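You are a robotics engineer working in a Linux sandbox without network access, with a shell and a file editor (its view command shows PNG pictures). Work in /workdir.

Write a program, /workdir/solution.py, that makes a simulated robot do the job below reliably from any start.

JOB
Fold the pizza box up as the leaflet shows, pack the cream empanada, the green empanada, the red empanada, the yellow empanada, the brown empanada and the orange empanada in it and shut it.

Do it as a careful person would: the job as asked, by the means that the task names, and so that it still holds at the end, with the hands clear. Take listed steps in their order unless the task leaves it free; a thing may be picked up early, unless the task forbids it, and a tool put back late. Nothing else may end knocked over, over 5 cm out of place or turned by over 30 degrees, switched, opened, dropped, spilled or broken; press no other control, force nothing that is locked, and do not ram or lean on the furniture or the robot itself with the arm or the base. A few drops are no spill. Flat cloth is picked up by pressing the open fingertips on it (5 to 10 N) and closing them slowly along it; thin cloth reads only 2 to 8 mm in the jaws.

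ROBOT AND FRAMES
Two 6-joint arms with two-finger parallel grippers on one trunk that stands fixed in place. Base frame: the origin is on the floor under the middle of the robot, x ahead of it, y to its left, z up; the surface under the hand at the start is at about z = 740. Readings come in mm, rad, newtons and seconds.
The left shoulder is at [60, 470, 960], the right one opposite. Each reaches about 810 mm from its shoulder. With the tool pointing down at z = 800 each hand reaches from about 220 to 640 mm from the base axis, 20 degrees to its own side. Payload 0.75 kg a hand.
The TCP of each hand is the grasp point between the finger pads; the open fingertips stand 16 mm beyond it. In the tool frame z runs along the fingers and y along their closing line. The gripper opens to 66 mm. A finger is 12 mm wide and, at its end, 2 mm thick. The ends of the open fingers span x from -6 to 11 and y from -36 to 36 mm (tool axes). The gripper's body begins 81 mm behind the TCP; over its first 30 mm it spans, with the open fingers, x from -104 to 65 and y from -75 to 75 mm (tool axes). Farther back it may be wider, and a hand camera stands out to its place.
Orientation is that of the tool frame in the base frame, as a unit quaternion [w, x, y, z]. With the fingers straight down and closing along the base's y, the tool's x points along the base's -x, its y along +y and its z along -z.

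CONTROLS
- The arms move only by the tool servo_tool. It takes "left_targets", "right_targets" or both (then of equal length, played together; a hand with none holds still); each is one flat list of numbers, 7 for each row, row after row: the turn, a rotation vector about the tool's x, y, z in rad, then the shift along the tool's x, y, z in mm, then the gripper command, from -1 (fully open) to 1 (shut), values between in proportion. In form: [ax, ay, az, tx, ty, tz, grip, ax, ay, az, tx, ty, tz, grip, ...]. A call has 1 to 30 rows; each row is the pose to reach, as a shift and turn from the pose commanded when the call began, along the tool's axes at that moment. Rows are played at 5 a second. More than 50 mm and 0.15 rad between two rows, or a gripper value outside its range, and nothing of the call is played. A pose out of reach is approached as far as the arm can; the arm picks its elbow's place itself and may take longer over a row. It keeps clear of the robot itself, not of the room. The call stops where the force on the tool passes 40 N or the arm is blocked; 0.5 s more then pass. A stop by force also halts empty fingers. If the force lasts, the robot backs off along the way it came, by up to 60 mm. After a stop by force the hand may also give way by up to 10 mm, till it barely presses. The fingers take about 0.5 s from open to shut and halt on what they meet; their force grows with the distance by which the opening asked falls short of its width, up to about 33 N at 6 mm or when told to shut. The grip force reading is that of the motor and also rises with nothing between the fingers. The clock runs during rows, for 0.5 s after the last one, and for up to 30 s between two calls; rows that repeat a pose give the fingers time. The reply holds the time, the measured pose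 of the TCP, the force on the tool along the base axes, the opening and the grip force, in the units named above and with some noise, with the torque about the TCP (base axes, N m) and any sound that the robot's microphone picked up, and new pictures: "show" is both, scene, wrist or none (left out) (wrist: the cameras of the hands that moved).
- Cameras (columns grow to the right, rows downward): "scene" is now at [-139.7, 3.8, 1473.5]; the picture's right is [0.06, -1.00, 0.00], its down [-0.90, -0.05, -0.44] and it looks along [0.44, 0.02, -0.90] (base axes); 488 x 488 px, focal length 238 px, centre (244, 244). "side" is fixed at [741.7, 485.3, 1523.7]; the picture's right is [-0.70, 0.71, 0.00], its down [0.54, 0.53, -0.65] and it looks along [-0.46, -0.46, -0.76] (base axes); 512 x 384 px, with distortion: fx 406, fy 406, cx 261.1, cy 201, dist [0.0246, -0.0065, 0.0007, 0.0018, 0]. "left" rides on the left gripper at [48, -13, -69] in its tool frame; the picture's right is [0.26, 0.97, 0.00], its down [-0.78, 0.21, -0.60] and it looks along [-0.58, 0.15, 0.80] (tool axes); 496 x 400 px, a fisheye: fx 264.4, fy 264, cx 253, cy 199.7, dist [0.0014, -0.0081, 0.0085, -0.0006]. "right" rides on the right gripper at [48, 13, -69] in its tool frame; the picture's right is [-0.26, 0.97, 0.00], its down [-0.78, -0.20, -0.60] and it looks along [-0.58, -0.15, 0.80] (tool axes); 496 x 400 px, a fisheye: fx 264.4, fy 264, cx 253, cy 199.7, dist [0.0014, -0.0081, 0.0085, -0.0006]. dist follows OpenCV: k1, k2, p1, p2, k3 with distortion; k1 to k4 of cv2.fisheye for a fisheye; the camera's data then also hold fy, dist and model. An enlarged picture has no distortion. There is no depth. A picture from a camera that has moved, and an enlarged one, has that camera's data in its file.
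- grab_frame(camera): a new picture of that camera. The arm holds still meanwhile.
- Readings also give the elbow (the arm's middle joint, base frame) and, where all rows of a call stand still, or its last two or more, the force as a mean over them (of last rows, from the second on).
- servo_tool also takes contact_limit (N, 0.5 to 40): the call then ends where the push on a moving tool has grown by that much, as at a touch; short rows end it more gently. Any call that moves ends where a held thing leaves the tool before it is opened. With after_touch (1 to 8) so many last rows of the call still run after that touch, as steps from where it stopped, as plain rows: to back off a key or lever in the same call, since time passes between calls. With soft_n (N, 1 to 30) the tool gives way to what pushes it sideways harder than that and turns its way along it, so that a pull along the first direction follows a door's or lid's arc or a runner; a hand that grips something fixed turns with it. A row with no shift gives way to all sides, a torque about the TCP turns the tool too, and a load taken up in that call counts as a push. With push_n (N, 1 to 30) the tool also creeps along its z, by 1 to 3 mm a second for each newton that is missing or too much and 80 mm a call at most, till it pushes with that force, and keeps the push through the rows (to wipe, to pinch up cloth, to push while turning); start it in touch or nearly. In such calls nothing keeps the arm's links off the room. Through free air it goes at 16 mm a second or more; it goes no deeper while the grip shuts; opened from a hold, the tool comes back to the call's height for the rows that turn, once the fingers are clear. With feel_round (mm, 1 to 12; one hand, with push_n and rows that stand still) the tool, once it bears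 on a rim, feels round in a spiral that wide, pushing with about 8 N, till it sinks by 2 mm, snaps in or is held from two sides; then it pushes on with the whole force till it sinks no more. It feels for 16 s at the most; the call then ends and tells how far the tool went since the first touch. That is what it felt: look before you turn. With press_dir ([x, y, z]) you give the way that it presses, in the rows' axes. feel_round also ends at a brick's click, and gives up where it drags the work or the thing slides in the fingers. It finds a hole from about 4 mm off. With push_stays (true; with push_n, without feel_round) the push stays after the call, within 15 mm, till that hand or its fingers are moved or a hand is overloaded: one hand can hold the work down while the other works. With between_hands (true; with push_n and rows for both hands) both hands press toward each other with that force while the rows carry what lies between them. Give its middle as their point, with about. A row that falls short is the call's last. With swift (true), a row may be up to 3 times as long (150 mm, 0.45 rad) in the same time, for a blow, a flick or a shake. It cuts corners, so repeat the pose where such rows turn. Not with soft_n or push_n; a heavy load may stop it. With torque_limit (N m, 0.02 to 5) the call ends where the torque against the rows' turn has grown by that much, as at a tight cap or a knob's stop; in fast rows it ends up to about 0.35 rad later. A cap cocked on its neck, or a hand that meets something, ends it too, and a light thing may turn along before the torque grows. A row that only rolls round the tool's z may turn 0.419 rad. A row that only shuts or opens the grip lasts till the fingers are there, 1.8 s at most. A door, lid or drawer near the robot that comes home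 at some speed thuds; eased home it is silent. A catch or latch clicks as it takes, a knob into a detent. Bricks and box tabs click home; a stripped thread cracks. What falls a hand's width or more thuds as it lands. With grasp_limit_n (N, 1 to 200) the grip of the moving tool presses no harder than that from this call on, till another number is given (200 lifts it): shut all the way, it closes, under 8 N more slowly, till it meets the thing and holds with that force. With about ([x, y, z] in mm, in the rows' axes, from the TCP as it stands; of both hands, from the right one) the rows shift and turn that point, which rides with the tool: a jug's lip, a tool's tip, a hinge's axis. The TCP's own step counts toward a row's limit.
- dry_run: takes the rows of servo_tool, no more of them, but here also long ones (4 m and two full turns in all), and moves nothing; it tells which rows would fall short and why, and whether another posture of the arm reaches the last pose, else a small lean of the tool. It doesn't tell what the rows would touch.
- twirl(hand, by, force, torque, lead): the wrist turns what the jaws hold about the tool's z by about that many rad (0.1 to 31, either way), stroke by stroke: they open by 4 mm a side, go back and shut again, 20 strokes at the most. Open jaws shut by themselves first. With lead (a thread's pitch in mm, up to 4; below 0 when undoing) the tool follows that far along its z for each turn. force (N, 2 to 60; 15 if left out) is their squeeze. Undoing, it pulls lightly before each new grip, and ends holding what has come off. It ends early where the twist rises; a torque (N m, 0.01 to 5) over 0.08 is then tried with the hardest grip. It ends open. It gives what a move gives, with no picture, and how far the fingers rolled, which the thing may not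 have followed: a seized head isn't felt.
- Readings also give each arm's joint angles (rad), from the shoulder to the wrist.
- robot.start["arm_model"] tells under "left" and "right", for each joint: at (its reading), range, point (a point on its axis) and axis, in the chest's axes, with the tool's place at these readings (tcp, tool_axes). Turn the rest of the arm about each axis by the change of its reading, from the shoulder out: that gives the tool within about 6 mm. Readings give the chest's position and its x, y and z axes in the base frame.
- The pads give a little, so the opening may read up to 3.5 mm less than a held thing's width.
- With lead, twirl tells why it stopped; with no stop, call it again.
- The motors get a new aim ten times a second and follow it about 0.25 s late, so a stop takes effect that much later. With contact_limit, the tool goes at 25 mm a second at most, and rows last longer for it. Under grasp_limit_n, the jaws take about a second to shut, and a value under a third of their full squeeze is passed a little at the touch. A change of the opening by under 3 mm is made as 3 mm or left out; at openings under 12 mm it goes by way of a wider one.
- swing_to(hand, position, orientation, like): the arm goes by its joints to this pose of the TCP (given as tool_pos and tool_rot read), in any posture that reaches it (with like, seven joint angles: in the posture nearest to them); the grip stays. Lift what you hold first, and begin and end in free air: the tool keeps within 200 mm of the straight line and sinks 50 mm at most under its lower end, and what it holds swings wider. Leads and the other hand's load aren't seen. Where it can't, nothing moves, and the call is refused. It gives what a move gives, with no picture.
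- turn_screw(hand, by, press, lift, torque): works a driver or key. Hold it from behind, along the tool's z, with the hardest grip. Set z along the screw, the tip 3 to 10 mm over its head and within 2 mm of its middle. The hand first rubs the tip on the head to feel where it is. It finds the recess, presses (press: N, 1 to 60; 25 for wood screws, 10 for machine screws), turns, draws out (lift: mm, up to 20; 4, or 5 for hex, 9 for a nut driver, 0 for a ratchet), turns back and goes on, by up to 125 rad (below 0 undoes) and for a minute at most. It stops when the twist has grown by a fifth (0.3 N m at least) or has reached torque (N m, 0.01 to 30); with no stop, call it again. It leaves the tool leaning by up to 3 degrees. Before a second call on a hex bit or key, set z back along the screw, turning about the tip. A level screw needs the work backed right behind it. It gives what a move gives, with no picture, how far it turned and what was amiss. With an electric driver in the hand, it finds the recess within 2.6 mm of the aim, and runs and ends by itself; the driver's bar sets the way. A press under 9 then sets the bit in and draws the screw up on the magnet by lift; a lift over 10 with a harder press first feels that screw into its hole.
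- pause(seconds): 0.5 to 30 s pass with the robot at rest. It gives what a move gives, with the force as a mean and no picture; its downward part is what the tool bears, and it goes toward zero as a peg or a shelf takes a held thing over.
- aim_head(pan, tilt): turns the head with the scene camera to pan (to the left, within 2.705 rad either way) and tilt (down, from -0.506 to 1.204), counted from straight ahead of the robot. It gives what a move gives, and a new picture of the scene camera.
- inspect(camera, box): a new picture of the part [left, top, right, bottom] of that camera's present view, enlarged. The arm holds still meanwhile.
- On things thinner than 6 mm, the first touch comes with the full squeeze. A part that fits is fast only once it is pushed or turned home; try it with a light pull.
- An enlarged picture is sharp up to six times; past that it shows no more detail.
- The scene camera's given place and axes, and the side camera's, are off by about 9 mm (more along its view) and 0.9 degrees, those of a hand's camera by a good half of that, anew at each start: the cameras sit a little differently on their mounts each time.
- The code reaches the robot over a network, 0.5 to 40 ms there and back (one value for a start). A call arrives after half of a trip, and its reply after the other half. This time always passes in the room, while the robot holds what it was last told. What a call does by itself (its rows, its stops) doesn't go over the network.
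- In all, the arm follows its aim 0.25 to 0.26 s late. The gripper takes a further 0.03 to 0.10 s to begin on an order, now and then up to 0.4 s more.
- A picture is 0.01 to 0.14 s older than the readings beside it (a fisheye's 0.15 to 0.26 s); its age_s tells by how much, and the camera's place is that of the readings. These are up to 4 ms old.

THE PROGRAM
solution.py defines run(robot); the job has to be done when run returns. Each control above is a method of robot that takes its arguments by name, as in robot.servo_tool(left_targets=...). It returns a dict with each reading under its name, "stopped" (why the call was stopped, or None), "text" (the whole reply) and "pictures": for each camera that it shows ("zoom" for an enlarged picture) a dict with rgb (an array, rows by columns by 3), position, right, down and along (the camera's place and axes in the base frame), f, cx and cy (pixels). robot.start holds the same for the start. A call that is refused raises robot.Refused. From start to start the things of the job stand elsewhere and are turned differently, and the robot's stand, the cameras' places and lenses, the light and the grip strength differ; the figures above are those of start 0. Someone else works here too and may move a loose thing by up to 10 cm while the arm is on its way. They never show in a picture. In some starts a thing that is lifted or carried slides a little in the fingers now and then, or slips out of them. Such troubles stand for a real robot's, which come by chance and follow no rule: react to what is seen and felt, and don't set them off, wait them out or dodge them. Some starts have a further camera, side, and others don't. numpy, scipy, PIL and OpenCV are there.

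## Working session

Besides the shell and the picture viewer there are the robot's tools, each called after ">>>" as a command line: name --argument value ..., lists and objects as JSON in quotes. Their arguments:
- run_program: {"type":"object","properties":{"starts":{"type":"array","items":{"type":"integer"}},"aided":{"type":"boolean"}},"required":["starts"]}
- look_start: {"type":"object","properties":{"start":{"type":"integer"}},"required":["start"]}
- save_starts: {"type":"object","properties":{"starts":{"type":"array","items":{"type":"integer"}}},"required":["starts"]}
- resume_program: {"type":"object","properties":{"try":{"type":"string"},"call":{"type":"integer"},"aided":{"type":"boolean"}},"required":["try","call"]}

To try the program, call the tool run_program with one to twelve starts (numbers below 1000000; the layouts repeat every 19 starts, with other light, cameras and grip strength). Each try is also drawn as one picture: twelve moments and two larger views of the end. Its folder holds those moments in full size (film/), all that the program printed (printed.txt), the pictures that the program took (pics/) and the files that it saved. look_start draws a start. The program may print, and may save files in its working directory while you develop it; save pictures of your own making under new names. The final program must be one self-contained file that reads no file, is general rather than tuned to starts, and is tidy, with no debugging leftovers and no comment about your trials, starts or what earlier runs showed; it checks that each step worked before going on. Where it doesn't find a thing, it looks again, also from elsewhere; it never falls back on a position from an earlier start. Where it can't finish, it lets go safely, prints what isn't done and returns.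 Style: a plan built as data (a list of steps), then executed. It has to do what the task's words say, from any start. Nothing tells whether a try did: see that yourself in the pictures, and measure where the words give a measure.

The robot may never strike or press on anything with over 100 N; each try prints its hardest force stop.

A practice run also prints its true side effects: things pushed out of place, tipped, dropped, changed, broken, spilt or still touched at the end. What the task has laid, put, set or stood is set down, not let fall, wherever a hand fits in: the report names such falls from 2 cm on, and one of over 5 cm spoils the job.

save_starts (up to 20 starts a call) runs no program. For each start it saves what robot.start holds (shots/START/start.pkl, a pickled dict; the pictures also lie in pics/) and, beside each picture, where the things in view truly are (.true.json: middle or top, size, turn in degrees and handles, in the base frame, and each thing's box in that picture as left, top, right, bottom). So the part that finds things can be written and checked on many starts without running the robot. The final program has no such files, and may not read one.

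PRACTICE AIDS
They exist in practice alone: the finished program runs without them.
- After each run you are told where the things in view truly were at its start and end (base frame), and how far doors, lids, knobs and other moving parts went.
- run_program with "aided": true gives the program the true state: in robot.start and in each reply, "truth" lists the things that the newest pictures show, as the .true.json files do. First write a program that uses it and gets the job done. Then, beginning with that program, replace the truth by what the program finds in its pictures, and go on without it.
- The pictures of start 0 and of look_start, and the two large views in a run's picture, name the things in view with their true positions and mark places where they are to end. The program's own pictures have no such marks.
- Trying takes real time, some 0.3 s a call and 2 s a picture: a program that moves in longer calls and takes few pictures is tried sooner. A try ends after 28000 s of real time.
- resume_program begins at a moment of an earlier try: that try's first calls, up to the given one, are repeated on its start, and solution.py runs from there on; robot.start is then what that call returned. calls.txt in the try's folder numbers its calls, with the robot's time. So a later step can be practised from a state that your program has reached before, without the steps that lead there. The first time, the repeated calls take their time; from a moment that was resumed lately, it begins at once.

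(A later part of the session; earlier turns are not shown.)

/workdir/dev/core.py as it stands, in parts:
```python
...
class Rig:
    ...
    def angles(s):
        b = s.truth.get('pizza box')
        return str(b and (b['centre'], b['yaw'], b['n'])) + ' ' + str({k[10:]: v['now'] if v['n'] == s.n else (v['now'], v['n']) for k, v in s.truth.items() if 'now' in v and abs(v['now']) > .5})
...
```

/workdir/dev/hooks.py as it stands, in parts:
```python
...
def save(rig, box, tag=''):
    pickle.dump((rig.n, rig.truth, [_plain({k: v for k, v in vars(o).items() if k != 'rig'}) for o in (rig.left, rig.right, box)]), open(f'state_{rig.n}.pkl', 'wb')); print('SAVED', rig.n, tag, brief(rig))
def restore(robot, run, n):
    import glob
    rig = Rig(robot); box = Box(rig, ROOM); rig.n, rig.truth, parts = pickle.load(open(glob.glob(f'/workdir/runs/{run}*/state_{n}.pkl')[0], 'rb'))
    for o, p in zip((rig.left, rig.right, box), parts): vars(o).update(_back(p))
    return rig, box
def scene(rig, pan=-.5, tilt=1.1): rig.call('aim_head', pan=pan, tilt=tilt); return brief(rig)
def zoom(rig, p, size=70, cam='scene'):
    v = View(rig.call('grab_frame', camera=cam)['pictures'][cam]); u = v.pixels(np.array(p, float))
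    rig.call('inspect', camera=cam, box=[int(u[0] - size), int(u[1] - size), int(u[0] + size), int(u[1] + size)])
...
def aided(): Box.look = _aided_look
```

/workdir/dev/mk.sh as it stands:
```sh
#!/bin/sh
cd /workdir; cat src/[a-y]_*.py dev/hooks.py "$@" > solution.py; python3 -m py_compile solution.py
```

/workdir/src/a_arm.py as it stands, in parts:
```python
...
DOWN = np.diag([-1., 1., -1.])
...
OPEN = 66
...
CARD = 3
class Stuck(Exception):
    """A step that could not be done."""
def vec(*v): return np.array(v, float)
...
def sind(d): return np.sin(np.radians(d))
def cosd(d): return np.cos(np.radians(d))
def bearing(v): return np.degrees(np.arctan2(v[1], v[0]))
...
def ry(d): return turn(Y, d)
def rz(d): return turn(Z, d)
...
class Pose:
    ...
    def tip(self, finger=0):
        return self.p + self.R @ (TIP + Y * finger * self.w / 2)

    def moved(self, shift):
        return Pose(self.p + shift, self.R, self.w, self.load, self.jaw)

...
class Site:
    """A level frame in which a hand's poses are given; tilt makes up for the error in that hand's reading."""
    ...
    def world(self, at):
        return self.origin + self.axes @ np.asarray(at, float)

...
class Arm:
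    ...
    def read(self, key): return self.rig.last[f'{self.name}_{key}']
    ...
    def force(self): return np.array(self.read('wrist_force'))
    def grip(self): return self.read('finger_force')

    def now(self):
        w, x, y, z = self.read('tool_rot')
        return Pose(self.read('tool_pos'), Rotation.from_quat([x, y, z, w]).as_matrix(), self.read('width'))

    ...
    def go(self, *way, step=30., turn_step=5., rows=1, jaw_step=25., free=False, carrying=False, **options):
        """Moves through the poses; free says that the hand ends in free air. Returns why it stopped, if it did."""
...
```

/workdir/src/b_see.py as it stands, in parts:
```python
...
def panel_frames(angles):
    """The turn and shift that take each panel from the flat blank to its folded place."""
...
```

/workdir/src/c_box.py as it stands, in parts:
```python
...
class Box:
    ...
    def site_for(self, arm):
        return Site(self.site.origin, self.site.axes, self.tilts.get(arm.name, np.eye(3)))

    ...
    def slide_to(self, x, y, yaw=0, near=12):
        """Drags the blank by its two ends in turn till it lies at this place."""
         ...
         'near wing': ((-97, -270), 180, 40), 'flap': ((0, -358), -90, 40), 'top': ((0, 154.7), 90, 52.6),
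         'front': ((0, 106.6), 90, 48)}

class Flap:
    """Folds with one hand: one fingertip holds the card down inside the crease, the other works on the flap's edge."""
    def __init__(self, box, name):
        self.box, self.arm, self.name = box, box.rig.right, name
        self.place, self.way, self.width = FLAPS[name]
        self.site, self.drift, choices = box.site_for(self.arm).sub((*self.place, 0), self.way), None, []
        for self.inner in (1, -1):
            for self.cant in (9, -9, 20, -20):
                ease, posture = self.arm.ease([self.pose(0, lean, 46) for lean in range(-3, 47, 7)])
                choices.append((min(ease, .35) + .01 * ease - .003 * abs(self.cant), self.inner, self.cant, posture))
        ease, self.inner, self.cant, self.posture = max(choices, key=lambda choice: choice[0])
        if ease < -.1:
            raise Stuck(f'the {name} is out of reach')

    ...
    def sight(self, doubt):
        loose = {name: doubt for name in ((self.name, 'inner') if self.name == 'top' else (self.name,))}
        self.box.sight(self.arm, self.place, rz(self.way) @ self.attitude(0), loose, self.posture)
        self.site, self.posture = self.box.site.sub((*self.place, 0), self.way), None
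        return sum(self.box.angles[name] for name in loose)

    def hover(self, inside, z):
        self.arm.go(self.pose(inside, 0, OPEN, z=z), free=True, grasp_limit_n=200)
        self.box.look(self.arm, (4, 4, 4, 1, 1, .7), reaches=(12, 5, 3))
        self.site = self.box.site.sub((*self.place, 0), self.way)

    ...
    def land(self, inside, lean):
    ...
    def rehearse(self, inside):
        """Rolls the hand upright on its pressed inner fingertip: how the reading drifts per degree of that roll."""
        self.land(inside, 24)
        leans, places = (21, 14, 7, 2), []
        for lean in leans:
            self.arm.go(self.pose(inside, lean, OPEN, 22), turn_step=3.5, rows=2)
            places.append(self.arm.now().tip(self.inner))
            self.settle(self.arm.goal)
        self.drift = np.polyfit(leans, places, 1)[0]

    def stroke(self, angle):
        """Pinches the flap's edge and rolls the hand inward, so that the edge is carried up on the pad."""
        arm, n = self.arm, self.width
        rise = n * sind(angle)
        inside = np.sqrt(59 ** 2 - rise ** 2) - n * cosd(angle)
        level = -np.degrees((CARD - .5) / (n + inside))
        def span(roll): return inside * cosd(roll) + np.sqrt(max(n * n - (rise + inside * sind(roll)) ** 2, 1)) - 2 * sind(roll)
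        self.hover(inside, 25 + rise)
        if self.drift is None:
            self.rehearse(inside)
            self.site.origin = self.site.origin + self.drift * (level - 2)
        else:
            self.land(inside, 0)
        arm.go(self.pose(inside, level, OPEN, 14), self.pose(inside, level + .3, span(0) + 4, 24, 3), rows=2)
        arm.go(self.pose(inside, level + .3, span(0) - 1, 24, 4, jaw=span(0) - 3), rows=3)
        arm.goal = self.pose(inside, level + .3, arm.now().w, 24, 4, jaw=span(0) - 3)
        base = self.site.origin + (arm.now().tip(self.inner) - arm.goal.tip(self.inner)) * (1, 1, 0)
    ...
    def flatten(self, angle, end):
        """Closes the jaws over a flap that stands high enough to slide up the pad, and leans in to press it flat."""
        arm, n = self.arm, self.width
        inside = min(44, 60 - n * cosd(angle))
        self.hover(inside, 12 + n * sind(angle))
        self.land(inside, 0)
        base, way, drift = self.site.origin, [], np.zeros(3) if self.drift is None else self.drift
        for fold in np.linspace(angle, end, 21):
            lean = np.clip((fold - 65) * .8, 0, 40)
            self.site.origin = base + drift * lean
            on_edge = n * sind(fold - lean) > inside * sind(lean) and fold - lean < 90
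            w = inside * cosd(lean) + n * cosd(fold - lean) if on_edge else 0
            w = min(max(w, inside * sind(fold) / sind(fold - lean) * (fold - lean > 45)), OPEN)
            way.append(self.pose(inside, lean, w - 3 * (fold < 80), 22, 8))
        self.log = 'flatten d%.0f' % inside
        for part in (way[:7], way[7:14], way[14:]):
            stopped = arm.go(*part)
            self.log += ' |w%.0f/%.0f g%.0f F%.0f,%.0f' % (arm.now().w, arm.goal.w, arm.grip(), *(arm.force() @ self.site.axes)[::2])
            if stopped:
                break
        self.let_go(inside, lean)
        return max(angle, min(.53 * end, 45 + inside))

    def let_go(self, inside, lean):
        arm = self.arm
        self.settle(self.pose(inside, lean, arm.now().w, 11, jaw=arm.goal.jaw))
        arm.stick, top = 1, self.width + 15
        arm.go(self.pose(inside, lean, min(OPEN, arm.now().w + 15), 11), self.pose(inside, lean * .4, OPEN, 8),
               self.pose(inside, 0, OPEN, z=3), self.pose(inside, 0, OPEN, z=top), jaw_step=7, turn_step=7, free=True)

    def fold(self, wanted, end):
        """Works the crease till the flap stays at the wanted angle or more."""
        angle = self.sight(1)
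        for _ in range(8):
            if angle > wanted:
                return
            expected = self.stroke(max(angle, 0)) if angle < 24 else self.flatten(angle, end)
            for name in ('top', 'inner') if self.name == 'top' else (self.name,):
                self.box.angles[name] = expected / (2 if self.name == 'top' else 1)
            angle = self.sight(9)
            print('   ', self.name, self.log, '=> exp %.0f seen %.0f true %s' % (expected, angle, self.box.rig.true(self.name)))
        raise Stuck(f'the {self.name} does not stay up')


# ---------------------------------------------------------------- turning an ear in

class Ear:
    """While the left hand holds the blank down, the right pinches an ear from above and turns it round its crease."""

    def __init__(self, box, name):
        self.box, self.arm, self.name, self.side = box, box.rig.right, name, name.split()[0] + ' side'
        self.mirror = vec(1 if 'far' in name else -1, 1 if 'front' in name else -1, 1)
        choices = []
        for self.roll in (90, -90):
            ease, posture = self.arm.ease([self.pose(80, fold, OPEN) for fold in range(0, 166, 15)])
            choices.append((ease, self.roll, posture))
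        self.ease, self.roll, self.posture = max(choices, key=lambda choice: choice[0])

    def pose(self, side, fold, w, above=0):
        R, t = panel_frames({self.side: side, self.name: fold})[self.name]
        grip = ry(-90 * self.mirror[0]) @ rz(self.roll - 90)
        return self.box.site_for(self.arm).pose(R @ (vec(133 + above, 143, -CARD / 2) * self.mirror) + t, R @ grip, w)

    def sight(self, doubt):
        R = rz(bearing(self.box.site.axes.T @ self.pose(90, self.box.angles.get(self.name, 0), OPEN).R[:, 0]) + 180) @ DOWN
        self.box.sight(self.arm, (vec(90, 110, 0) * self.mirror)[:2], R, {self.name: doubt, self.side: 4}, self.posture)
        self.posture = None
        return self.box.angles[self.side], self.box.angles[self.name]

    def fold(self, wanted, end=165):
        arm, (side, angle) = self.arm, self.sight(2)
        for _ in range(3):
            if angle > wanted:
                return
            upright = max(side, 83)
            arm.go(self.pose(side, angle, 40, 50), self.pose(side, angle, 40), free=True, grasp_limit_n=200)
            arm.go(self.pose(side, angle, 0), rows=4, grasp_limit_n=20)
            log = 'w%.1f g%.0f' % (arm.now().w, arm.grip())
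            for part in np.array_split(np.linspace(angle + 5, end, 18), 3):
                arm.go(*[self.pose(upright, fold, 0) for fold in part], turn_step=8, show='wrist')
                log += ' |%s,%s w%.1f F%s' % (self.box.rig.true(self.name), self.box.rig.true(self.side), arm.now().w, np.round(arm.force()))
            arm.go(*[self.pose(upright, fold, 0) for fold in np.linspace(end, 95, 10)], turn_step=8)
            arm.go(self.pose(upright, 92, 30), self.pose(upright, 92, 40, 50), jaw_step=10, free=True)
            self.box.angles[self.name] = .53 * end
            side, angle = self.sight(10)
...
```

```bash
cd /workdir; for s in 4 7; do echo == $s; cut -c1-230 runs/071_start$s/printed.txt | head -48; done
```

```text
== 4
twist {'right': np.float64(2.890890590138564)} [ 361.2 -203.5  741.6] [359, -200, 741] -1 
    far side d11 w-0.2 g6 |3 w-3 g9 F8,24 |6 w-3 g9 F13,30 |9 w-3 g23 F10,29 |13 w-3 g22 F10,29 |18 w-4 g14 F12,27 |24 w-16 g0 F6,33 => exp 3 seen 4 true 4
  [70] stopped in row 3 (right hand): the force on the tool passed its limit at 40 N (the readings are from after the stop); the commande
    far side d11 w3.0 g15 |3 w-5 g4 F5,27 |6 w-5 g14 F12,29 |9 w-7 g21 F12,27 |13 w-7 g20 F10,30 |18 w-8 g18 F13,29 |24 w-14 g8 F-1,2 => exp 5 seen 7 true 7
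    far side d11 w-1.0 g6 |3 w-1 g14 F9,23 |6 w-1 g13 F10,31 |9 w-1 g24 F10,30 |13 w-2 g21 F12,30 |18 w-4 g17 F14,26 |24 w-9 g9 F12,25 |30 w-8 g4 F12,30 |36 w-7 g4 F9,31 |42 w-6 g6 F7,27 => exp 21 seen 20 true 20
    far side d12 w-0.1 g6 |4 w-2 g8 F12,24 |10 w-2 g10 F13,26 |17 w-2 g12 F11,30 |24 w-2 g9 F10,31 |30 w-2 g6 F10,31 |36 w-2 g6 F13,26 |42 w-2 g9 F10,25 => exp 29 seen 34 true 34
    far side flatten d20 |w37/37 g0 F9,19 |w33/31 g0 F4,21 |w12/13 g3 F0,24 => exp 65 seen 66 true 66
    far side flatten d40 |w56/55 g0 F7,14 |w42/42 g0 F-3,25 |w26/25 g5 F5,19 => exp 76 seen 59 true 59
    far side flatten d35 |w51/51 g0 F4,18 |w38/40 g0 F-3,27 |w22/22 g3 F4,21 => exp 76 seen 77 true 77
SAVED 153 far side 274s [295, -218, 742] 14 fs=77
    near side d11 w0.4 g7 |3 w-2 g12 F9,23 |6 w-2 g11 F10,30 |9 w-2 g23 F9,29 |13 w-2 g23 F11,32 |18 w-2 g22 F12,31 |24 w-3 g18 F11,34 |30 w-3 g11 F10,32 |36 w-2 g9 F10,29 |42 w-2 g8 F10,32 => exp 17 seen 21 true 21
    near side d12 w-1.5 g0 |4 w-3 g5 F4,19 |10 w-4 g13 F11,29 |17 w-7 g10 F12,33 |24 w-6 g8 F14,33 |30 w-5 g7 F10,33 |36 w-4 g10 F11,32 |42 w-6 g9 F6,30 => exp 30 seen 31 true 31
    near side flatten d19 |w38/37 g2 F9,17 |w30/31 g0 F9,22 |w11/12 g0 F10,22 => exp 64 seen 61 true 61
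    near side flatten d37 |w51/52 g0 F5,18 |w40/41 g0 F10,22 |w22/23 g3 F9,24 => exp 76 seen 70 true 70
    near side flatten d43 |w57/57 g0 F10,23 |w40/44 g0 F10,26 |w24/27 g0 F7,22 => exp 76 seen 70 true 70
    near side flatten d43 |w55/57 g0 F8,17 |w41/44 g0 F9,19 |w26/27 g0 F13,24 => exp 76 seen 27 true 27
    near side flatten d18 |w37/37 g0 F7,15 |w28/30 g0 F7,17 |w8/11 g0 F5,22 => exp 63 seen 52 true 52
    near side flatten d31 |w46/45 g0 F8,20 |w35/38 g0 F10,21 |w18/19 g0 F10,24 => exp 76 seen 59 true 59
STUCK the near side does not stay up
SAVED 308 near side 288s [501, -297, 741] 5 fs=76 ns=59
SAVED 326 slid [392, -237, 742] 0 fs=76 ns=59
left [350.4 -52.7 752.6] [ 5.1 -6.5 11.3]
ease -9 90
  [335] right hand out of reach, approached as far as the arm can: row 4 (row 4: the arm is stretched; short by 20.0 mm and 0.035 rad)
  [336] right hand out of reach, approached as far as the arm can: row 2 (row 2: joint 2 at its end (1 is at the shoulder); short by 15.0 
    far front ear w21.2 g0 |2,77 w0.0 F[ 5.  4. -2.] |2,77 w0.0 F[ 4.  5. -2.] |2,77 w0.0 F[-3. -2.  1.] => seen 2 true 2
  [345] right hand out of reach, approached as far as the arm can: row 13 (row 13: the arm is stretched; short by 4.0 mm and 0.035 rad)
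  [346] right hand out of reach, approached as far as the arm can: row 2 (row 2: joint 2 at its end (1 is at the shoulder); short by 7.0 m
    far front ear w26.3 g0 |2,77 w0.0 F[ 7.  6. -3.] |2,77 w0.0 F[ 5.  3. -2.] |2,77 w0.0 F[-4. -2.  1.] => seen 2 true 2
  [355] right hand out of reach, approached as far as the arm can: row 13 (row 13: the arm is stretched; short by 9.0 mm and 0.087 rad)
  [356] right hand out of reach, approached as far as the arm can: row 2 (row 2: joint 2 at its end (1 is at the shoulder); short by 5.0 m
    far front ear w26.7 g0 |2,77 w0.0 F[ 7.  6. -2.] |2,77 w0.0 F[ 5.  6. -2.] |2,77 w0.0 F[-6. -3.  1.] => seen 2 true 2
STUCK the far front ear does not stay in
SAVED 364 far front ear [391, -236, 742] 0 fs=77 ns=59
left [350.4 -52.1 752.6] [ 3.7 -4.8 12.7]
ease 0.19277594249311658 -90
    far back ear w0.0 g16 |23,95 w0.0 F[ 4. -4.  8.] |7,77 w0.0 F[-4. -2.  1.] |7,75 w0.0 F[-5. -2.  1.] => seen 7 true 7
    far back ear w0.0 g18 |2,57 w0.0 F[ 3.  0. -2.] |2,57 w0.0 F[-3. -2.  1.] |2,41 w0.0 F[-6. -1.  3.] => seen 2 true 2
    far back ear w0.0 g18 |14,55 w0.0 F[ 7. -9. 13.] |3,58 w0.0 F[-3. -2.  1.] |3,49 w0.0 F[-5. -1.  2.] => seen 3 true 3
STUCK the far back ear does not stay in
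SAVED 398 far back ear [343, -241, 742] -13 fs=57 ns=59 fbe=3
left [347.6 -49.3 752.3] [-0.2  1.4 16.3]
left [434.7 -74.  754.8] [ 7.5 -8.1 11.7]
ease 0.37340350951715795 90
  [409] right hand out of reach, approached as far as the arm can: row 6 (row 6: the arm would meet the robot's body; short by 13.0 mm and
  [410] right hand out of reach, approached as far as the arm can: row 1 (row 1: the arm would meet the robot's body; short by 21.0 mm and
  [411] right hand out of reach, approached as far as the arm can: row 1 (row 1: the arm would meet the robot's body; short by 31.0 mm and
  [412] stopped in row 3 (right hand): the force on the tool passed its limit at 48 N (the readings are from after the stop) (hand on the 
== 7
twist {'right': np.float64(-1.6265312211158391)} [ 480.  -236.8  743.2] [482, -236, 741] 20 
    far side d11 w0.5 g7 |3 w-6 g3 F8,21 => exp 0 seen 1 true 1
    far side d11 w2.1 g12 |3 w-6 g3 F11,25 => exp 1 seen 1 true 1
    far side d11 w-1.1 g11 |3 w-5 g5 F8,24 |6 w-9 g6 F13,28 |9 w-9 g24 F13,29 |13 w-9 g24 F10,28 |18 w-12 g20 F13,27 |24 w-11 g24 F12,29 |30 w-19 g0 F6,29 => exp 7 seen 5 true 5
    far side d11 w-0.6 g8 |3 w-6 g2 F10,25 => exp 5 seen 9 true 9
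  [100] stopped in row 3 (right hand): the held thing left the tool; the commanded pose is now the measured one
    far side d12 w-2.5 g8 |4 w-0 g14 F8,30 |10 w-0 g23 F10,30 |17 w-1 g11 F10,27 |24 w-1 g10 F12,30 |30 w-1 g8 F10,32 |36 w-1 g10 F11,27 |42 w-6 g7 F-0,2 => exp 23 seen 26 true 26
    far side flatten d17 |w39/37 g15 F7,19 |w38/29 g24 F2,27 |w37/11 g22 F0,34 => exp 62 seen 39 true 39
    far side flatten d23 |w40/39 g1 F8,17 |w33/33 g0 F-5,28 |w12/14 g0 F4,23 => exp 68 seen 67 true 67
    far side flatten d41 |w54/55 g0 F6,17 |w41/43 g0 F-0,26 |w27/26 g5 F4,26 => exp 76 seen 74 true 74
STUCK the far side does not stay up
SAVED 140 far side 270s [303, -275, 741] 12 fs=74
    near side d11 w0.5 g7 |3 w-1 g14 F9,27 |6 w-1 g14 F10,29 |9 w-1 g23 F9,28 |13 w-1 g22 F10,34 |18 w-3 g18 F11,30 |24 w-5 g9 F10,29 |30 w-5 g4 F13,33 |36 w-9 g0 F6,28 |42 w-10 g0 F10,32 => exp 17 seen 14 true 14
    near side d12 w-1.3 g4 |4 w-1 g11 F3,19 |10 w-3 g9 F10,28 |17 w-3 g8 F13,30 |24 w-2 g6 F11,34 |30 w-2 g5 F10,33 |36 w-2 g7 F10,32 |42 w-3 g10 F9,27 => exp 25 seen 28 true 28
  [201] stopped in row 8 (right hand): the force on the tool passed its limit at 40 N (the readings are from after the stop); the commande
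    near side flatten d18 |w47/47 g0 F0,2 => exp 63 seen 27 true 27
  [212] stopped in row 7 (right hand): the held thing left the tool; the commanded pose is now the measured one
  [213] stopped in row 9 (right hand): the held thing left the tool; the commanded pose is now the measured one
    near side flatten d18 |w38/37 g2 F6,12 |w29/29 g0 F0,6 |w11/11 g1 F-2,3 => exp 63 seen 58 true 58
  [225] stopped in row 7 (right hand): the held thing left the tool; the commanded pose is now the measured one
    near side flatten d34 |w50/51 g0 F7,19 |w39/40 g0 F12,23 |w22/22 g3 F-1,4 => exp 76 seen 71 true 71
    near side flatten d44 |w57/57 g0 F10,22 |w43/44 g0 F9,20 |w26/27 g0 F9,21 => exp 76 seen 71 true 71
    near side flatten d44 |w57/57 g0 F12,24 |w42/44 g0 F12,25 |w26/27 g0 F11,24 => exp 76 seen 25 true 25
    near side flatten d17 |w38/37 g0 F10,22 |w26/29 g0 F11,23 |w8/11 g0 F8,23 => exp 62 seen 56 true 56
STUCK the near side does not stay up
SAVED 265 near side 238s [524, -300, 742] -16 fs=73 ns=56
  [280] stopped in row 7 (right hand): the force on the tool passed its limit at 41 N (the readings are from after the stop); the commande
SAVED 319 slid [412, -241, 742] -2 fs=73' ns=55
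left [371.6 -50.1 747.4] [ 5.  -6.7 10.1]
ease -9 90
  [330] right hand out of reach, approached as far as the arm can: row 3 (row 3: the arm is stretched; short by 7.0 mm and 0.017 rad)
  [331] right hand out of reach, approached as far as the arm can: row 1 (row 1: the arm is stretched; short by 15.0 mm and 0.017 rad)
  [332] right hand out of reach, approached as far as the arm can: row 2 (row 2: joint 2 at its end (1 is at the shoulder); short by 9.0 m
    far front ear w30.4 g0 |-1,73 w0.0 F[-0. -1.  1.] |-1,73 w0.0 F[ 6.  4. -1.] |-1,73 w0.0 F[-5. -3.  1.] => seen -1 true -1
  [340] right hand out of reach, approached as far as the arm can: row 9 (row 9: the arm is stretched; short by 3.0 mm and 0.035 rad)
  [341] right hand out of reach, approached as far as the arm can: row 1 (row 1: the arm is stretched; short by 5.0 mm and 0.035 rad)
  [342] right hand out of reach, approached as far as the arm can: row 5 (row 5: joint 2 at its end (1 is at the shoulder); short by 18.0 
    far front ear w35.8 g0 |-1,73 w0.0 F[ 2.  0. -0.] |-1,73 w0.0 F[ 4.  3. -1.] |-1,73 w0.0 F[-5. -3.  1.] => seen -1 true -1
  [350] right hand out of reach, approached as far as the arm can: row 10 (row 10: the arm is stretched; short by 6.0 mm and 0.07 rad)
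  [351] right hand out of reach, approached as far as the arm can: row 1 (row 1: the arm is stretched; short by 7.0 mm and 0.052 rad)
    far front ear w34.9 g0 |-1,73 w0.0 F[ 7.  4. -2.] |-1,73 w0.0 F[ 6.  3. -2.] |-1,73 w0.0 F[-6. -3.  0.] => seen -1 true -1
STUCK the far front ear does not stay in
SAVED 359 far front ear [409, -233, 742] -2 fs=73 ns=55
left [371.2 -49.4 747.4] [ 3.5 -5.  10.7]
ease 0.14124745899680713 -90
    far back ear w0.0 g19 |-1,58 w0.0 F[ 4.  1. -1.] |-1,58 w0.0 F[-5. -1.  1.] |-1,46 w0.0 F[-5. -2.  2.] => seen -1 true -1
    far back ear w0.0 g16 |-2,55 w0.0 F[ 4. -0. -1.] |-2,55 w0.0 F[-3. -1.  1.] |-2,40 w0.0 F[-5. -1.  3.] => seen -2 true -2
    far back ear w0.0 g19 |-2,54 w0.0 F[ 3.  1. -2.] |-2,54 w0.0 F[-3. -1.  1.] |-2,45 w0.0 F[-5. -0.  2.] => seen -2 true -2
```

```bash
cd /workdir; python3 - <<'E'
s=open('src/c_box.py').read()
i=s.index('# ---------------------------------------------------------------- turning an ear in')
s=s[:i]+'''# ---------------------------------------------------------------- turning an ear in

class Ear:
    """One fingertip holds the floor down beside the side wall; the other sweeps the ear round its upright crease."""

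    SWEEP = ((30, 66), (50, 66), (70, 66), (85, 60), (100, 50), (110, 39), (120, 28), (126, 18), (130, 9))

    def __init__(self, box, name):
        self.box, self.arm, self.name, self.side = box, box.rig.right, name, name.split()[0] + ' side'
        self.mirror = vec(1 if 'far' in name else -1, 1 if 'front' in name else -1, 1)
        self.anchor, self.site, choices = vec(85, 65, 0) * self.mirror, box.site_for(self.arm), []
        for self.inner in (1, -1):
            ease, posture = self.arm.ease([self.pose(*to) for to in self.SWEEP])
            facing = self.attitude(30)[:, 0] @ (self.mirror * Y)
            choices.append((min(ease, .3) + .1 * facing, self.inner, posture))
        self.ease, self.inner, self.posture = max(choices, key=lambda choice: choice[0])

    def attitude(self, way, lean=7):
        return rz(bearing(rz(way)[:, 0] * self.mirror)) @ ry(-lean) @ rz(90 * self.inner) @ DOWN

    def pose(self, way, w, press=0, z=0):
        return self.site.pose(self.anchor + Z * z, self.attitude(way), w, self.inner, (0, 0, -press))

    def sight(self, doubt):
        self.box.sight(self.arm, self.anchor[:2], self.attitude(60, 0), {self.name: doubt, self.side: 4}, self.posture)
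        self.site, self.posture = self.box.site, None
        return self.box.angles[self.name]

    def fold(self, wanted):
        arm, angle = self.arm, self.sight(2)
        for _ in range(3):
            if angle > wanted:
                return
            way = self.SWEEP[0 if angle < 15 else 1 if angle < 35 else 2:]
            arm.go(self.pose(*way[0], z=70), self.pose(*way[0], z=7), free=True, grasp_limit_n=200)
            arm.go(self.pose(*way[0], 10), self.pose(*way[0], 22), step=5)
            shift = arm.now().tip(self.inner) - arm.goal.tip(self.inner)
            self.site, arm.goal = Site(self.site.origin + shift, self.site.axes, self.site.tilt), arm.goal.moved(shift)
            log = 'land %s' % (shift @ self.site.axes)
            for part in (way[1:-6], way[-6:-4], way[-4:-2], way[-2:]):
                arm.go(*[self.pose(*to, 22) for to in part], jaw_step=4, turn_step=4, show='wrist')
                log += ' |%s,%s w%.0f g%.0f F%s' % (self.box.rig.true(self.name), self.box.rig.true(self.side), arm.now().w, arm.grip(), np.round(arm.force() @ self.site.axes))
            arm.go(self.pose(115, 35, 14), self.pose(85, OPEN, 14), self.pose(85, OPEN, z=4), self.pose(85, OPEN, z=80), jaw_step=8, free=True)
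            self.box.angles[self.name] = 75
            angle = self.sight(10)
            print('   ', self.name, log, '=> seen %.0f true %s' % (angle, self.box.rig.true(self.name)))
        raise Stuck(f'the {self.name} does not stay in')
'''
s=s.replace("inside = min(44, 60 - n * cosd(angle))","inside = min(38, 60 - n * cosd(angle) - angle / 15)")
s=s.replace("for _ in range(8):\n            if angle > wanted:\n                return\n            expected","for _ in range(14):\n            if angle > wanted:\n                return\n            expected")
s=s.replace("angle = self.sight(9)\n            print('   ', self.name, self.log, '=> exp %.0f seen %.0f true %s' % (expected, angle, self.box.rig.true(self.name)))","angle = self.sight(9)\n            print('   ', self.name, self.log, '=> %.0f' % angle, self.box.rig.n, self.box.rig.true('inner') if self.name == 'top' else '')")
open('src/c_box.py','w').write(s)
E
cat > dev/t9.py <<'E'
def run(robot):
    aided(); rig,box=restore(robot,'071_start4',153)
    box.slide_to(400,-245,near=18); Flap(box,'near side').fold(73,152); save(rig,box,'near side')
    for name in ('far front ear','far back ear','near front ear','near back ear'):
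        try:
            box.slide_to(400,-245,near=25); e=Ear(box,name); print('ease',e.ease,e.inner); e.fold(65)
        except Stuck as e: print('STUCK',e)
        save(rig,box,name)
    box.slide_to(400,-245,near=18); print(scene(rig)); save(rig,box,'end')
E
sh dev/mk.sh dev/t9.py
```

```text
(no output)
```

>>> resume_program --try "071_start4" --call 153 --aided true

```text
start 4: the program ran to its end; ended at 497 s after 227 calls; force stops 4, the hardest at 45 N; side effects: none; picture: runs/072_start4/film.png
truly, at the start (base frame, mm): pizza box middle [359.0, -200.0, 741.0], turned 179.0 degrees; empanada middle [427.0, 194.0, 754.0], turned -91.0 degrees; pizza box inside top [359.0, -201.0, 743.0], turned 179.0 degrees; empanada middle [436.0, 292.0, 754.0], turned -101.0 degrees; empanada middle [505.0, 187.0, 754.0], turned -98.0 degrees; empanada middle [514.0, 285.0, 754.0], turned -88.0 degrees; empanada middle [582.0, 179.0, 754.0], turned -90.0 degrees; empanada middle [592.0, 278.0, 754.0], turned -99.0 degrees; baking sheet middle [508.0, 236.0, 744.0], turned -95.0 degrees; pizza box front wall middle [360.0, -69.0, 741.0], turned to -0.0 degrees (shut 90.0, open 0.0); pizza box wall top middle [360.0, -42.0, 741.0], turned to 0.0 degrees (shut 90.0, open 0.0); pizza box inner wall middle [360.0, -15.0, 741.0], turned to 0.0 degrees (shut 90.0, open 0.0); pizza box right front ear middle [234.0, -66.0, 741.0], turned to -0.0 degrees (shut 90.0, open 0.0); pizza box left front ear middle [485.0, -69.0, 741.0], turned to -0.0 degrees (shut 90.0, open 0.0); pizza box right side middle [233.0, -199.0, 741.0], turned to 0.0 degrees (shut 90.0, open 0.0); pizza box left side middle [484.0, -201.0, 741.0], turned to 0.0 degrees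 (shut 90.0, open 0.0)
truly, at the end (base frame, mm): pizza box middle [391.0, -246.0, 742.0], turned -179.0 degrees; empanada middle [427.0, 194.0, 754.0], turned -91.0 degrees; pizza box inside top [391.0, -248.0, 743.0], turned -179.0 degrees; empanada middle [436.0, 292.0, 754.0], turned -101.0 degrees; empanada middle [505.0, 187.0, 754.0], turned -98.0 degrees; empanada middle [514.0, 285.0, 754.0], turned -88.0 degrees; empanada middle [582.0, 179.0, 754.0], turned -90.0 degrees; empanada middle [592.0, 278.0, 754.0], turned -99.0 degrees; pizza box right back ear middle [304.0, -359.0, 775.0], turned to 73.2 degrees (shut 90.0, open 0.0); pizza box back wall middle [394.0, -377.0, 742.0], turned to -0.0 degrees (shut 90.0, open 0.0); pizza box left back ear middle [477.0, -357.0, 771.0], turned to 69.3 degrees (shut 90.0, open 0.0); pizza box right side middle [278.0, -249.0, 763.0], turned to 62.8 degrees (shut 90.0, open 0.0); pizza box left side middle [499.0, -243.0, 765.0], turned to 75.0 degrees (shut 90.0, open 0.0); pizza box lid middle [397.0, -502.0, 741.0], turned to -0.0 degrees (shut 90.0, open 0.0); pizza box right front ear middle [301.0, -140.0, 776.0], turned to 80.0 degrees (shut 90.0, open 0.0); pizza box right lid wing middle [282.0, -509.0, 742.0], turned to 0.0 degrees (shut 90.0, open 0.0)
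truly, parts that move: pizza box front wall turns from 90 (shut) to 0 (open) degrees: -0 at the start, -0 to 0.3 on the way, 0 at the end; pizza box wall top turns from 90 (shut) to 0 (open) degrees: 0 at the start, -0.1 to 0.1 on the way, 0.1 at the end; pizza box inner wall turns from 90 (shut) to 0 (open) degrees: 0 at the start, 0 to 0 on the way, 0 at the end; pizza box right front ear turns from 90 (shut) to 0 (open) degrees: -0 at the start, -10.4 to 157 on the way, 80 at the end; pizza box left front ear turns from 90 (shut) to 0 (open) degrees: -0 at the start, -11.4 to 145.9 on the way, 75.5 at the end; pizza box right side turns from 90 (shut) to 0 (open) degrees: 0 at the start, 0 to 140 on the way, 62.8 at the end; pizza box left side turns from 90 (shut) to 0 (open) degrees: 0 at the start, 0 to 140.3 on the way, 75 at the end; pizza box back wall turns from 90 (shut) to 0 (open) degrees: -0 at the start, -0 to 0.1 on the way, -0 at the end
nd): the force on the tool passed its limit at 45 N (the readings are from after the stop); the commande
    near side d11 w-3.1 g0 |3 w-3 g9 F7,25 |6 w-3 g9 F11,32 |9 w-3 g24 F9,28 |13 w-3 g23 F12,31 |18 w-2 g22 F11,35 |24 w-4 g12 F9,31 |30 w-3 g7 F12,33 |36 w-3 g5 F10,29 |42 w-2 g9 F11,32 => 19 231 
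  [242] stopped in row 3 (right hand): the force on the tool passed its limit at 40 N (the readings are from after the stop); the commande
    near side d12 w-1.6 g0 |4 w-2 g11 F8,24 |10 w-2 g10 F11,32 |17 w-3 g10 F10,31 |24 w7 g0 F-0,8 => 19 246 
  [256] stopped in row 3 (right hand): the force on the tool passed its limit at 40 N (the readings are from after the stop); the commande
    near side d12 w-1.3 g0 |4 w-1 g12 F6,26 |10 w-1 g10 F10,29 |17 w-10 g1 F-2,2 => 19 260 
    near side d12 w-1.7 g4 |4 w-0 g12 F5,24 |10 w-3 g11 F12,34 |17 w-2 g10 F12,33 |24 w-2 g7 F10,33 |30 w-1 g9 F11,31 |36 w-1 g7 F10,30 |42 w-1 g12 F11,31 => 32 278 
    near side flatten d18 |w35/34 g1 F6,12 |w26/27 g0 F10,23 |w6/9 g0 F9,21 => 64 290 
    near side flatten d35 |w48/49 g0 F11,23 |w31/34 g0 F11,26 |w19/17 g4 F12,28 => 72 302 
    near side flatten d38 |w48/50 g0 F7,17 |w32/34 g0 F10,22 |w21/19 g8 F13,24 => 76 314 
SAVED 314 near side [448, -256, 742] 11 fs=76 ns=76
ease 0.3866025403784438 -1
    far front ear land [-1.5  1.8 -0. ] |14,89 w66 g0 F[-3. -1. 23.] |86,78 w49 g0 F[ 2.  1. 12.] |118,70 w28 g0 F[-8. -5. 23.] |146,68 w8 g0 F[-6. -5. 22.] => seen 76 true 76
SAVED 337 far front ear [402, -245, 742] 0 fs=68 ns=76 ffe=76
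ease 0.3866025403784438 1
    far back ear land [-3.8 -2.6 -0.2] |28,92 w66 g0 F[ 3.  2. 13.] |78,85 w51 g0 F[-3. -3. 23.] |109,78 w28 g0 F[-7. -3. 22.] |133,76 w8 g0 F[-6. -4. 23.] => seen 70 true 70
SAVED 351 far back ear [403, -246, 742] 1 fs=75 ns=76 ffe=76 fbe=70
ease 0.2133974596215561 -1
    near front ear land [-2.7 -0.7  1.7] |22,94 w66 g0 F[-1. -3. 20.] |96,82 w49 g0 F[ 4.  4. 10.] |134,73 w28 g0 F[5. 5. 9.] |157,70 w8 g6 F[ 3.  2. 14.] => seen 80 true 80
SAVED 365 near front ear [399, -251, 742] 1 fs=75' ns=70 ffe=76 nfe=80 fbe=70'
ease 0.33184856848617006 -1
    near back ear land [-4.7 -4.8  1.5] |9,79 w66 g0 F[1. 2. 6.] |73,72 w50 g0 F[-4. -2. 23.] |106,65 w27 g0 F[ 1. -2. 24.] |141,63 w9 g1 F[ 2. -1. 24.] => seen 73 true 73
SAVED 379 near back ear [391, -246, 742] 1 fs=75 ns=63 ffe=76' nfe=80 fbe=69 nbe=73
[391, -246, 742] 1 fs=75 ns=63 ffe=76' nfe=80 fbe=69 nbe=73
SAVED 380 end [391, -246, 742] 1 fs=75 ns=63 ffe=76' nfe=80 fbe=69 nbe=73
```

```bash
cd /workdir; tail -2 runs/072_start4/calls.txt; python3 - <<'E'
s=open('src/c_box.py').read()
s=s.replace('''        return sum(self.box.angles[name] for name in loose)
''','''        R, t = panel_frames(self.box.angles)[self.last]
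        out, _, rise = (R @ vec(*self.edge, -CARD / 2) + t - vec(*self.place, -CARD / 2)) @ rz(self.way)
        self.width = np.hypot(out, rise)
        return bearing((out, rise))
''')
s=s.replace('''        self.site, self.drift, choices = box''','''        self.last, self.edge = 'inner' if name == 'top' else name, self.place + self.width * rz(self.way)[:2, 0]
        self.site, self.drift, choices = box''')
s=s.replace("'=> %.0f' % angle, self.box.rig.n, self.box.rig.true('inner') if self.name == 'top' else '')","'=> %.0f' % angle, self.box.rig.n, [self.box.rig.true(k) for k in ('front', 'top', 'inner')] if self.name in ('top', 'front') else '')")
s=s.replace("for _ in range(14):\n            if angle > wanted","for _ in range(rounds):\n            if angle > wanted").replace("def fold(self, wanted, end):\n        \"\"\"Works","def fold(self, wanted, end, rounds=14):\n        \"\"\"Works")
open('src/c_box.py','w').write(s)
E
cat > dev/t9.py <<'E'
def run(robot):
    aided(); rig,box=restore(robot,'072_start4',380)
    f=Flap(box,'top'); print(f.inner,f.cant)
    for i in range(7):
        try: f.fold(75,165,1); break
        except Stuck as e: pass
        save(rig,box)
    print(scene(rig)); save(rig,box,'end')
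E
sh dev/mk.sh dev/t9.py
```

```text
379 495.9 s grab_frame
380 497.4 s aim_head
```

>>> resume_program --try "072_start4" --call 380 --aided true

```text
start 4: the program ran to its end; ended at 649 s after 127 calls; force stops 3, the hardest at 45 N; side effects: none; picture: runs/073_start4/film.png
truly, at the start (base frame, mm): pizza box middle [359.0, -200.0, 741.0], turned 179.0 degrees; empanada middle [427.0, 194.0, 754.0], turned -91.0 degrees; pizza box inside top [359.0, -201.0, 743.0], turned 179.0 degrees; empanada middle [436.0, 292.0, 754.0], turned -101.0 degrees; empanada middle [505.0, 187.0, 754.0], turned -98.0 degrees; empanada middle [514.0, 285.0, 754.0], turned -88.0 degrees; empanada middle [582.0, 179.0, 754.0], turned -90.0 degrees; empanada middle [592.0, 278.0, 754.0], turned -99.0 degrees; baking sheet middle [508.0, 236.0, 744.0], turned -95.0 degrees; pizza box front wall middle [360.0, -69.0, 741.0], turned to -0.0 degrees (shut 90.0, open 0.0); pizza box wall top middle [360.0, -42.0, 741.0], turned to 0.0 degrees (shut 90.0, open 0.0); pizza box inner wall middle [360.0, -15.0, 741.0], turned to 0.0 degrees (shut 90.0, open 0.0); pizza box right front ear middle [234.0, -66.0, 741.0], turned to -0.0 degrees (shut 90.0, open 0.0); pizza box left front ear middle [485.0, -69.0, 741.0], turned to -0.0 degrees (shut 90.0, open 0.0); pizza box right side middle [233.0, -199.0, 741.0], turned to 0.0 degrees (shut 90.0, open 0.0); pizza box left side middle [484.0, -201.0, 741.0], turned to 0.0 degrees (shut 90.0, open 0.0)
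truly, at the end (base frame, mm): pizza box middle [354.0, -261.0, 742.0], turned -169.0 degrees; empanada middle [427.0, 194.0, 754.0], turned -91.0 degrees; pizza box inside top [354.0, -263.0, 743.0], turned -169.0 degrees; empanada middle [436.0, 292.0, 754.0], turned -101.0 degrees; empanada middle [505.0, 187.0, 754.0], turned -98.0 degrees; empanada middle [514.0, 285.0, 754.0], turned -88.0 degrees; empanada middle [582.0, 179.0, 754.0], turned -90.0 degrees; empanada middle [592.0, 278.0, 754.0], turned -99.0 degrees; pizza box right front ear middle [247.0, -172.0, 776.0], turned to 79.7 degrees (shut 90.0, open 0.0); pizza box inner wall middle [322.0, -103.0, 766.0], turned to 83.9 degrees (shut 90.0, open 0.0); pizza box wall top middle [323.0, -106.0, 742.0], turned to 5.7 degrees (shut 90.0, open 0.0); pizza box front wall middle [328.0, -133.0, 742.0], turned to 0.0 degrees (shut 90.0, open 0.0); pizza box left front ear middle [412.0, -137.0, 773.0], turned to 75.6 degrees (shut 90.0, open 0.0); pizza box right side middle [243.0, -283.0, 763.0], turned to 62.8 degrees (shut 90.0, open 0.0); pizza box left side middle [460.0, -240.0, 765.0], turned to 73.0 degrees (shut 90.0, open 0.0); pizza box right back ear middle [288.0, -388.0, 775.0], turned to 72.7 degrees (shut 90.0, open 0.0)
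truly, parts that move: pizza box front wall turns from 90 (shut) to 0 (open) degrees: -0 at the start, -0.4 to 0.7 on the way, 0 at the end; pizza box wall top turns from 90 (shut) to 0 (open) degrees: 0 at the start, -0.2 to 18.6 on the way, 5.7 at the end; pizza box inner wall turns from 90 (shut) to 0 (open) degrees: 0 at the start, 0 to 154.6 on the way, 83.9 at the end; pizza box right front ear turns from 90 (shut) to 0 (open) degrees: -0 at the start, -0 to 80 on the way, 79.7 at the end; pizza box left front ear turns from 90 (shut) to 0 (open) degrees: -0 at the start, -0 to 145.9 on the way, 75.6 at the end; pizza box right side turns from 90 (shut) to 0 (open) degrees: 0 at the start, 0 to 140 on the way, 62.8 at the end; pizza box left side turns from 90 (shut) to 0 (open) degrees: 0 at the start, 0 to 92 on the way, 73 at the end; pizza box left back ear turns from 90 (shut) to 0 (open) degrees: 0.2 at the start, 0.1 to 132.9 on the way, 68.9 at the end
-1 -9
  [387] weak fit (39, np.float64(0.38))
    top d6 w2.9 g15 |3 w-4 g7 F12,22 |6 w-4 g7 F12,28 |9 w-4 g24 F10,28 |13 w-6 g10 F12,29 |18 w-9 g21 F12,29 |24 w-12 g7 F13,28 |30 w-12 g2 F10,29 |36 w-12 g2 F10,28 |42 w-15 g0 F7,25 => 5 408 ['-0', '0', '7']
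SAVED 408  [384, -250, 742] 4 fs=75 ns=63 inner=7 ffe=75 nfe=80 fbe=69' nbe=73
    top d6 w-0.9 g7 |3 w-0 g16 F13,24 |6 w-0 g16 F10,31 |9 w-3 g19 F10,30 |13 w-3 g18 F12,28 |18 w-3 g17 F12,28 |24 w-6 g19 F11,26 |30 w-6 g9 F13,28 |36 w-6 g8 F8,31 |42 w-6 g7 F9,26 => 13 431 ['-0', '0', '15']
SAVED 431  [380, -256, 742] 5 fs=75 ns=63 inner=15 ffe=75 nfe=80 fbe=69' nbe=73
    top d7 w3.7 g11 |4 w-0 g13 F9,25 |10 w-4 g8 F11,27 |17 w-4 g6 F12,31 |24 w-4 g4 F9,29 |30 w-4 g1 F10,28 |36 w-5 g0 F6,34 |42 w-6 g0 F9,30 => 21 452 ['-0', '0', '24']
SAVED 452  [374, -255, 742] 7 fs=75 ns=63 inner=24 ffe=75 nfe=80 fbe=69' nbe=73
    top d7 w0.7 g9 |4 w-2 g11 F10,26 |10 w-2 g12 F10,32 |17 w-3 g8 F12,27 |24 w-3 g5 F8,32 |30 w-4 g2 F7,30 |36 w-5 g0 F8,34 |42 w-6 g0 F9,30 => 29 473 ['-0', '1', '33']
SAVED 473  [368, -254, 742] 8 fs=75 ns=63 inner=33 ffe=75 nfe=80 fbe=69' nbe=73
    top flatten d13 |w32/31 g0 F8,16 |w19/21 g0 F-3,33 |w8/4 g17 F-2,36 => 67 488 ['0', '1', '74']
SAVED 488  [362, -259, 741] 10 fs=75 ns=63 inner=74 ffe=75 nfe=80 fbe=69' nbe=73
  [494] weak fit (56, np.float64(0.3))
    top flatten d37 |w48/49 g0 F4,16 |w29/28 g0 F0,31 |w10/12 g0 F1,30 => 81 503 ['0', '6', '84']
SAVED 503  [354, -261, 742] 11 fs=73 ns=63 top=6 inner=84 ffe=76 nfe=80 fbe=69' nbe=73
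[354, -261, 742] 11 fs=73 ns=63 top=6 inner=84 ffe=76 nfe=80 fbe=69' nbe=73
SAVED 507 end [354, -261, 742] 11 fs=73 ns=63 top=6 inner=84 ffe=76 nfe=80 fbe=69' nbe=73
```

```bash
cd /workdir; python3 - <<'E'
s=open('src/c_box.py').read()
s=s.replace("'front': ((0, 106.6), 90, 48)}","'front': ((0, 106.6), 90, 54.8)}")
s=s.replace("self.last, self.edge = 'inner' if name == 'top' else name,","self.last, self.edge = {'top': 'inner', 'front': 'top'}.get(name, name),")
s=s.replace("        self.hover(inside, 25 + rise)\n","        self.hover(inside, 25 + rise + self.tall)\n")
s=s.replace("        self.hover(inside, 12 + n * sind(angle))\n","        self.hover(inside, 12 + n * sind(angle) + self.tall)\n")
s=s.replace("arm.stick, top = 1, self.width + 15","arm.stick, top = 1, self.width + 15 + self.tall")
s=s.replace("        self.site, self.drift, choices = box","        self.tall = 35 * (name == 'front')\n        self.site, self.drift, choices = box")
s=s.replace("        self.land(inside, 24)\n","        self.land(inside, 24 * (not self.tall))\n")
s=s.replace("            if self.drift is None:","            if self.drift is None:")
open('src/c_box.py','w').write(s)
E
cat > dev/t9.py <<'E'
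def run(robot):
    aided(); rig,box=restore(robot,'073_start4',507)
    box.slide_to(400,-245,near=18); save(rig,box,'slid')
    f=Flap(box,'front'); print(f.inner,f.cant); f.drift=np.zeros(3)
    for i in range(6):
        try: f.fold(48,105,1); break
        except Stuck as e: pass
        save(rig,box)
    print(scene(rig)); zoom(rig,box.site.world((0,100,20)),50); save(rig,box,'end')
E
sh dev/mk.sh dev/t9.py
```

```text
(no output)
```

>>> resume_program --try "073_start4" --call 507 --aided true

```text
start 4: the program ran to its end; ended at 770 s after 102 calls; force stops 0; side effects: none; picture: runs/074_start4/film.png
truly, at the start (base frame, mm): pizza box middle [359.0, -200.0, 741.0], turned 179.0 degrees; empanada middle [427.0, 194.0, 754.0], turned -91.0 degrees; pizza box inside top [359.0, -201.0, 743.0], turned 179.0 degrees; empanada middle [436.0, 292.0, 754.0], turned -101.0 degrees; empanada middle [505.0, 187.0, 754.0], turned -98.0 degrees; empanada middle [514.0, 285.0, 754.0], turned -88.0 degrees; empanada middle [582.0, 179.0, 754.0], turned -90.0 degrees; empanada middle [592.0, 278.0, 754.0], turned -99.0 degrees; baking sheet middle [508.0, 236.0, 744.0], turned -95.0 degrees; pizza box front wall middle [360.0, -69.0, 741.0], turned to -0.0 degrees (shut 90.0, open 0.0); pizza box wall top middle [360.0, -42.0, 741.0], turned to 0.0 degrees (shut 90.0, open 0.0); pizza box inner wall middle [360.0, -15.0, 741.0], turned to 0.0 degrees (shut 90.0, open 0.0); pizza box right front ear middle [234.0, -66.0, 741.0], turned to -0.0 degrees (shut 90.0, open 0.0); pizza box left front ear middle [485.0, -69.0, 741.0], turned to -0.0 degrees (shut 90.0, open 0.0); pizza box right side middle [233.0, -199.0, 741.0], turned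 to 0.0 degrees (shut 90.0, open 0.0); pizza box left side middle [484.0, -201.0, 741.0], turned to 0.0 degrees (shut 90.0, open 0.0)
truly, at the end (base frame, mm): pizza box middle [398.0, -271.0, 742.0], turned -172.0 degrees; empanada middle [427.0, 194.0, 754.0], turned -91.0 degrees; pizza box inside top [399.0, -272.0, 743.0], turned -172.0 degrees; empanada middle [436.0, 292.0, 754.0], turned -101.0 degrees; empanada middle [505.0, 187.0, 754.0], turned -98.0 degrees; empanada middle [514.0, 285.0, 754.0], turned -88.0 degrees; empanada middle [582.0, 179.0, 754.0], turned -90.0 degrees; empanada middle [592.0, 278.0, 754.0], turned -99.0 degrees; pizza box inner wall middle [379.0, -143.0, 804.0], turned to 67.6 degrees (shut 90.0, open 0.0); pizza box right front ear middle [298.0, -176.0, 775.0], turned to 80.3 degrees (shut 90.0, open 0.0); pizza box wall top middle [378.0, -132.0, 781.0], turned to 5.0 degrees (shut 90.0, open 0.0); pizza box front wall middle [380.0, -150.0, 760.0], turned to 49.6 degrees (shut 90.0, open 0.0); pizza box right side middle [288.0, -287.0, 763.0], turned to 65.5 degrees (shut 90.0, open 0.0); pizza box left front ear middle [465.0, -149.0, 774.0], turned to 75.7 degrees (shut 90.0, open 0.0); pizza box left side middle [507.0, -254.0, 764.0], turned to 69.5 degrees (shut 90.0, open 0.0); pizza box right back ear middle [328.0, -394.0, 774.0], turned to 72.3 degrees (shut 90.0, open 0.0)
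truly, parts that move: pizza box front wall turns from 90 (shut) to 0 (open) degrees: -0 at the start, -0.4 to 100.9 on the way, 49.6 at the end; pizza box wall top turns from 90 (shut) to 0 (open) degrees: 0 at the start, -0.2 to 18.6 on the way, 5 at the end; pizza box inner wall turns from 90 (shut) to 0 (open) degrees: 0 at the start, 0 to 154.6 on the way, 67.6 at the end; pizza box right front ear turns from 90 (shut) to 0 (open) degrees: -0 at the start, -0 to 124.2 on the way, 80.3 at the end; pizza box left front ear turns from 90 (shut) to 0 (open) degrees: -0 at the start, -0 to 132.4 on the way, 75.7 at the end; pizza box right side turns from 90 (shut) to 0 (open) degrees: 0 at the start, 0 to 65.5 on the way, 65.5 at the end; pizza box left side turns from 90 (shut) to 0 (open) degrees: 0 at the start, 0 to 75 on the way, 69.5 at the end; pizza box right back ear turns from 90 (shut) to 0 (open) degrees: 73.2 at the start, 72.3 to 73.2 on the way, 72.3 at the end
SAVED 543 slid [391, -243, 742] 3 fs=73' ns=63 top=6' inner=84' ffe=76' nfe=80' fbe=69 nbe=73
-1 -9
  [550] weak fit (63, np.float64(0.37))
    front d4 w-2.2 g8 |3 w-5 g5 F9,27 |6 w-6 g15 F8,31 |9 w-6 g24 F13,25 |13 w-6 g24 F12,27 |18 w-5 g23 F9,32 |24 w-5 g23 F9,31 |30 w-5 g23 F7,31 |36 w-4 g23 F8,30 |42 w-4 g24 F1,31 => 13 567 ['12', '6', '84']
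SAVED 567  [398, -255, 742] 4 fs=73 ns=63 front=12 top=6 inner=84 ffe=76 nfe=80 fbe=69' nbe=72
    front d4 w-1.9 g4 |4 w-3 g6 F10,20 |10 w-3 g7 F13,28 |17 w-3 g8 F11,28 |24 w-3 g8 F11,27 |30 w-2 g7 F9,31 |36 w-2 g6 F11,25 |42 w-2 g5 F8,30 => 25 588 ['24', '5', '84']
SAVED 588  [391, -260, 742] 7 fs=73 ns=63 front=24 top=5 inner=84 ffe=76 nfe=80 fbe=69' nbe=72
    front flatten d9 |w43/42 g2 F6,16 |w27/27 g0 F5,19 |w22/23 g0 F3,18 => 50 603 ['50', '5', '68']
SAVED 603  [398, -271, 742] 8 fs=70 ns=66 front=50 top=5 inner=68 ffe=76 nfe=80 fbe=69' nbe=72
[398, -271, 742] 8 fs=70 ns=66 front=50 top=5 inner=68 ffe=76 nfe=80 fbe=69' nbe=72
SAVED 609 end [398, -271, 742] 8 fs=70 ns=66 front=50 top=5 inner=68 ffe=76 nfe=80 fbe=69' nbe=72
```

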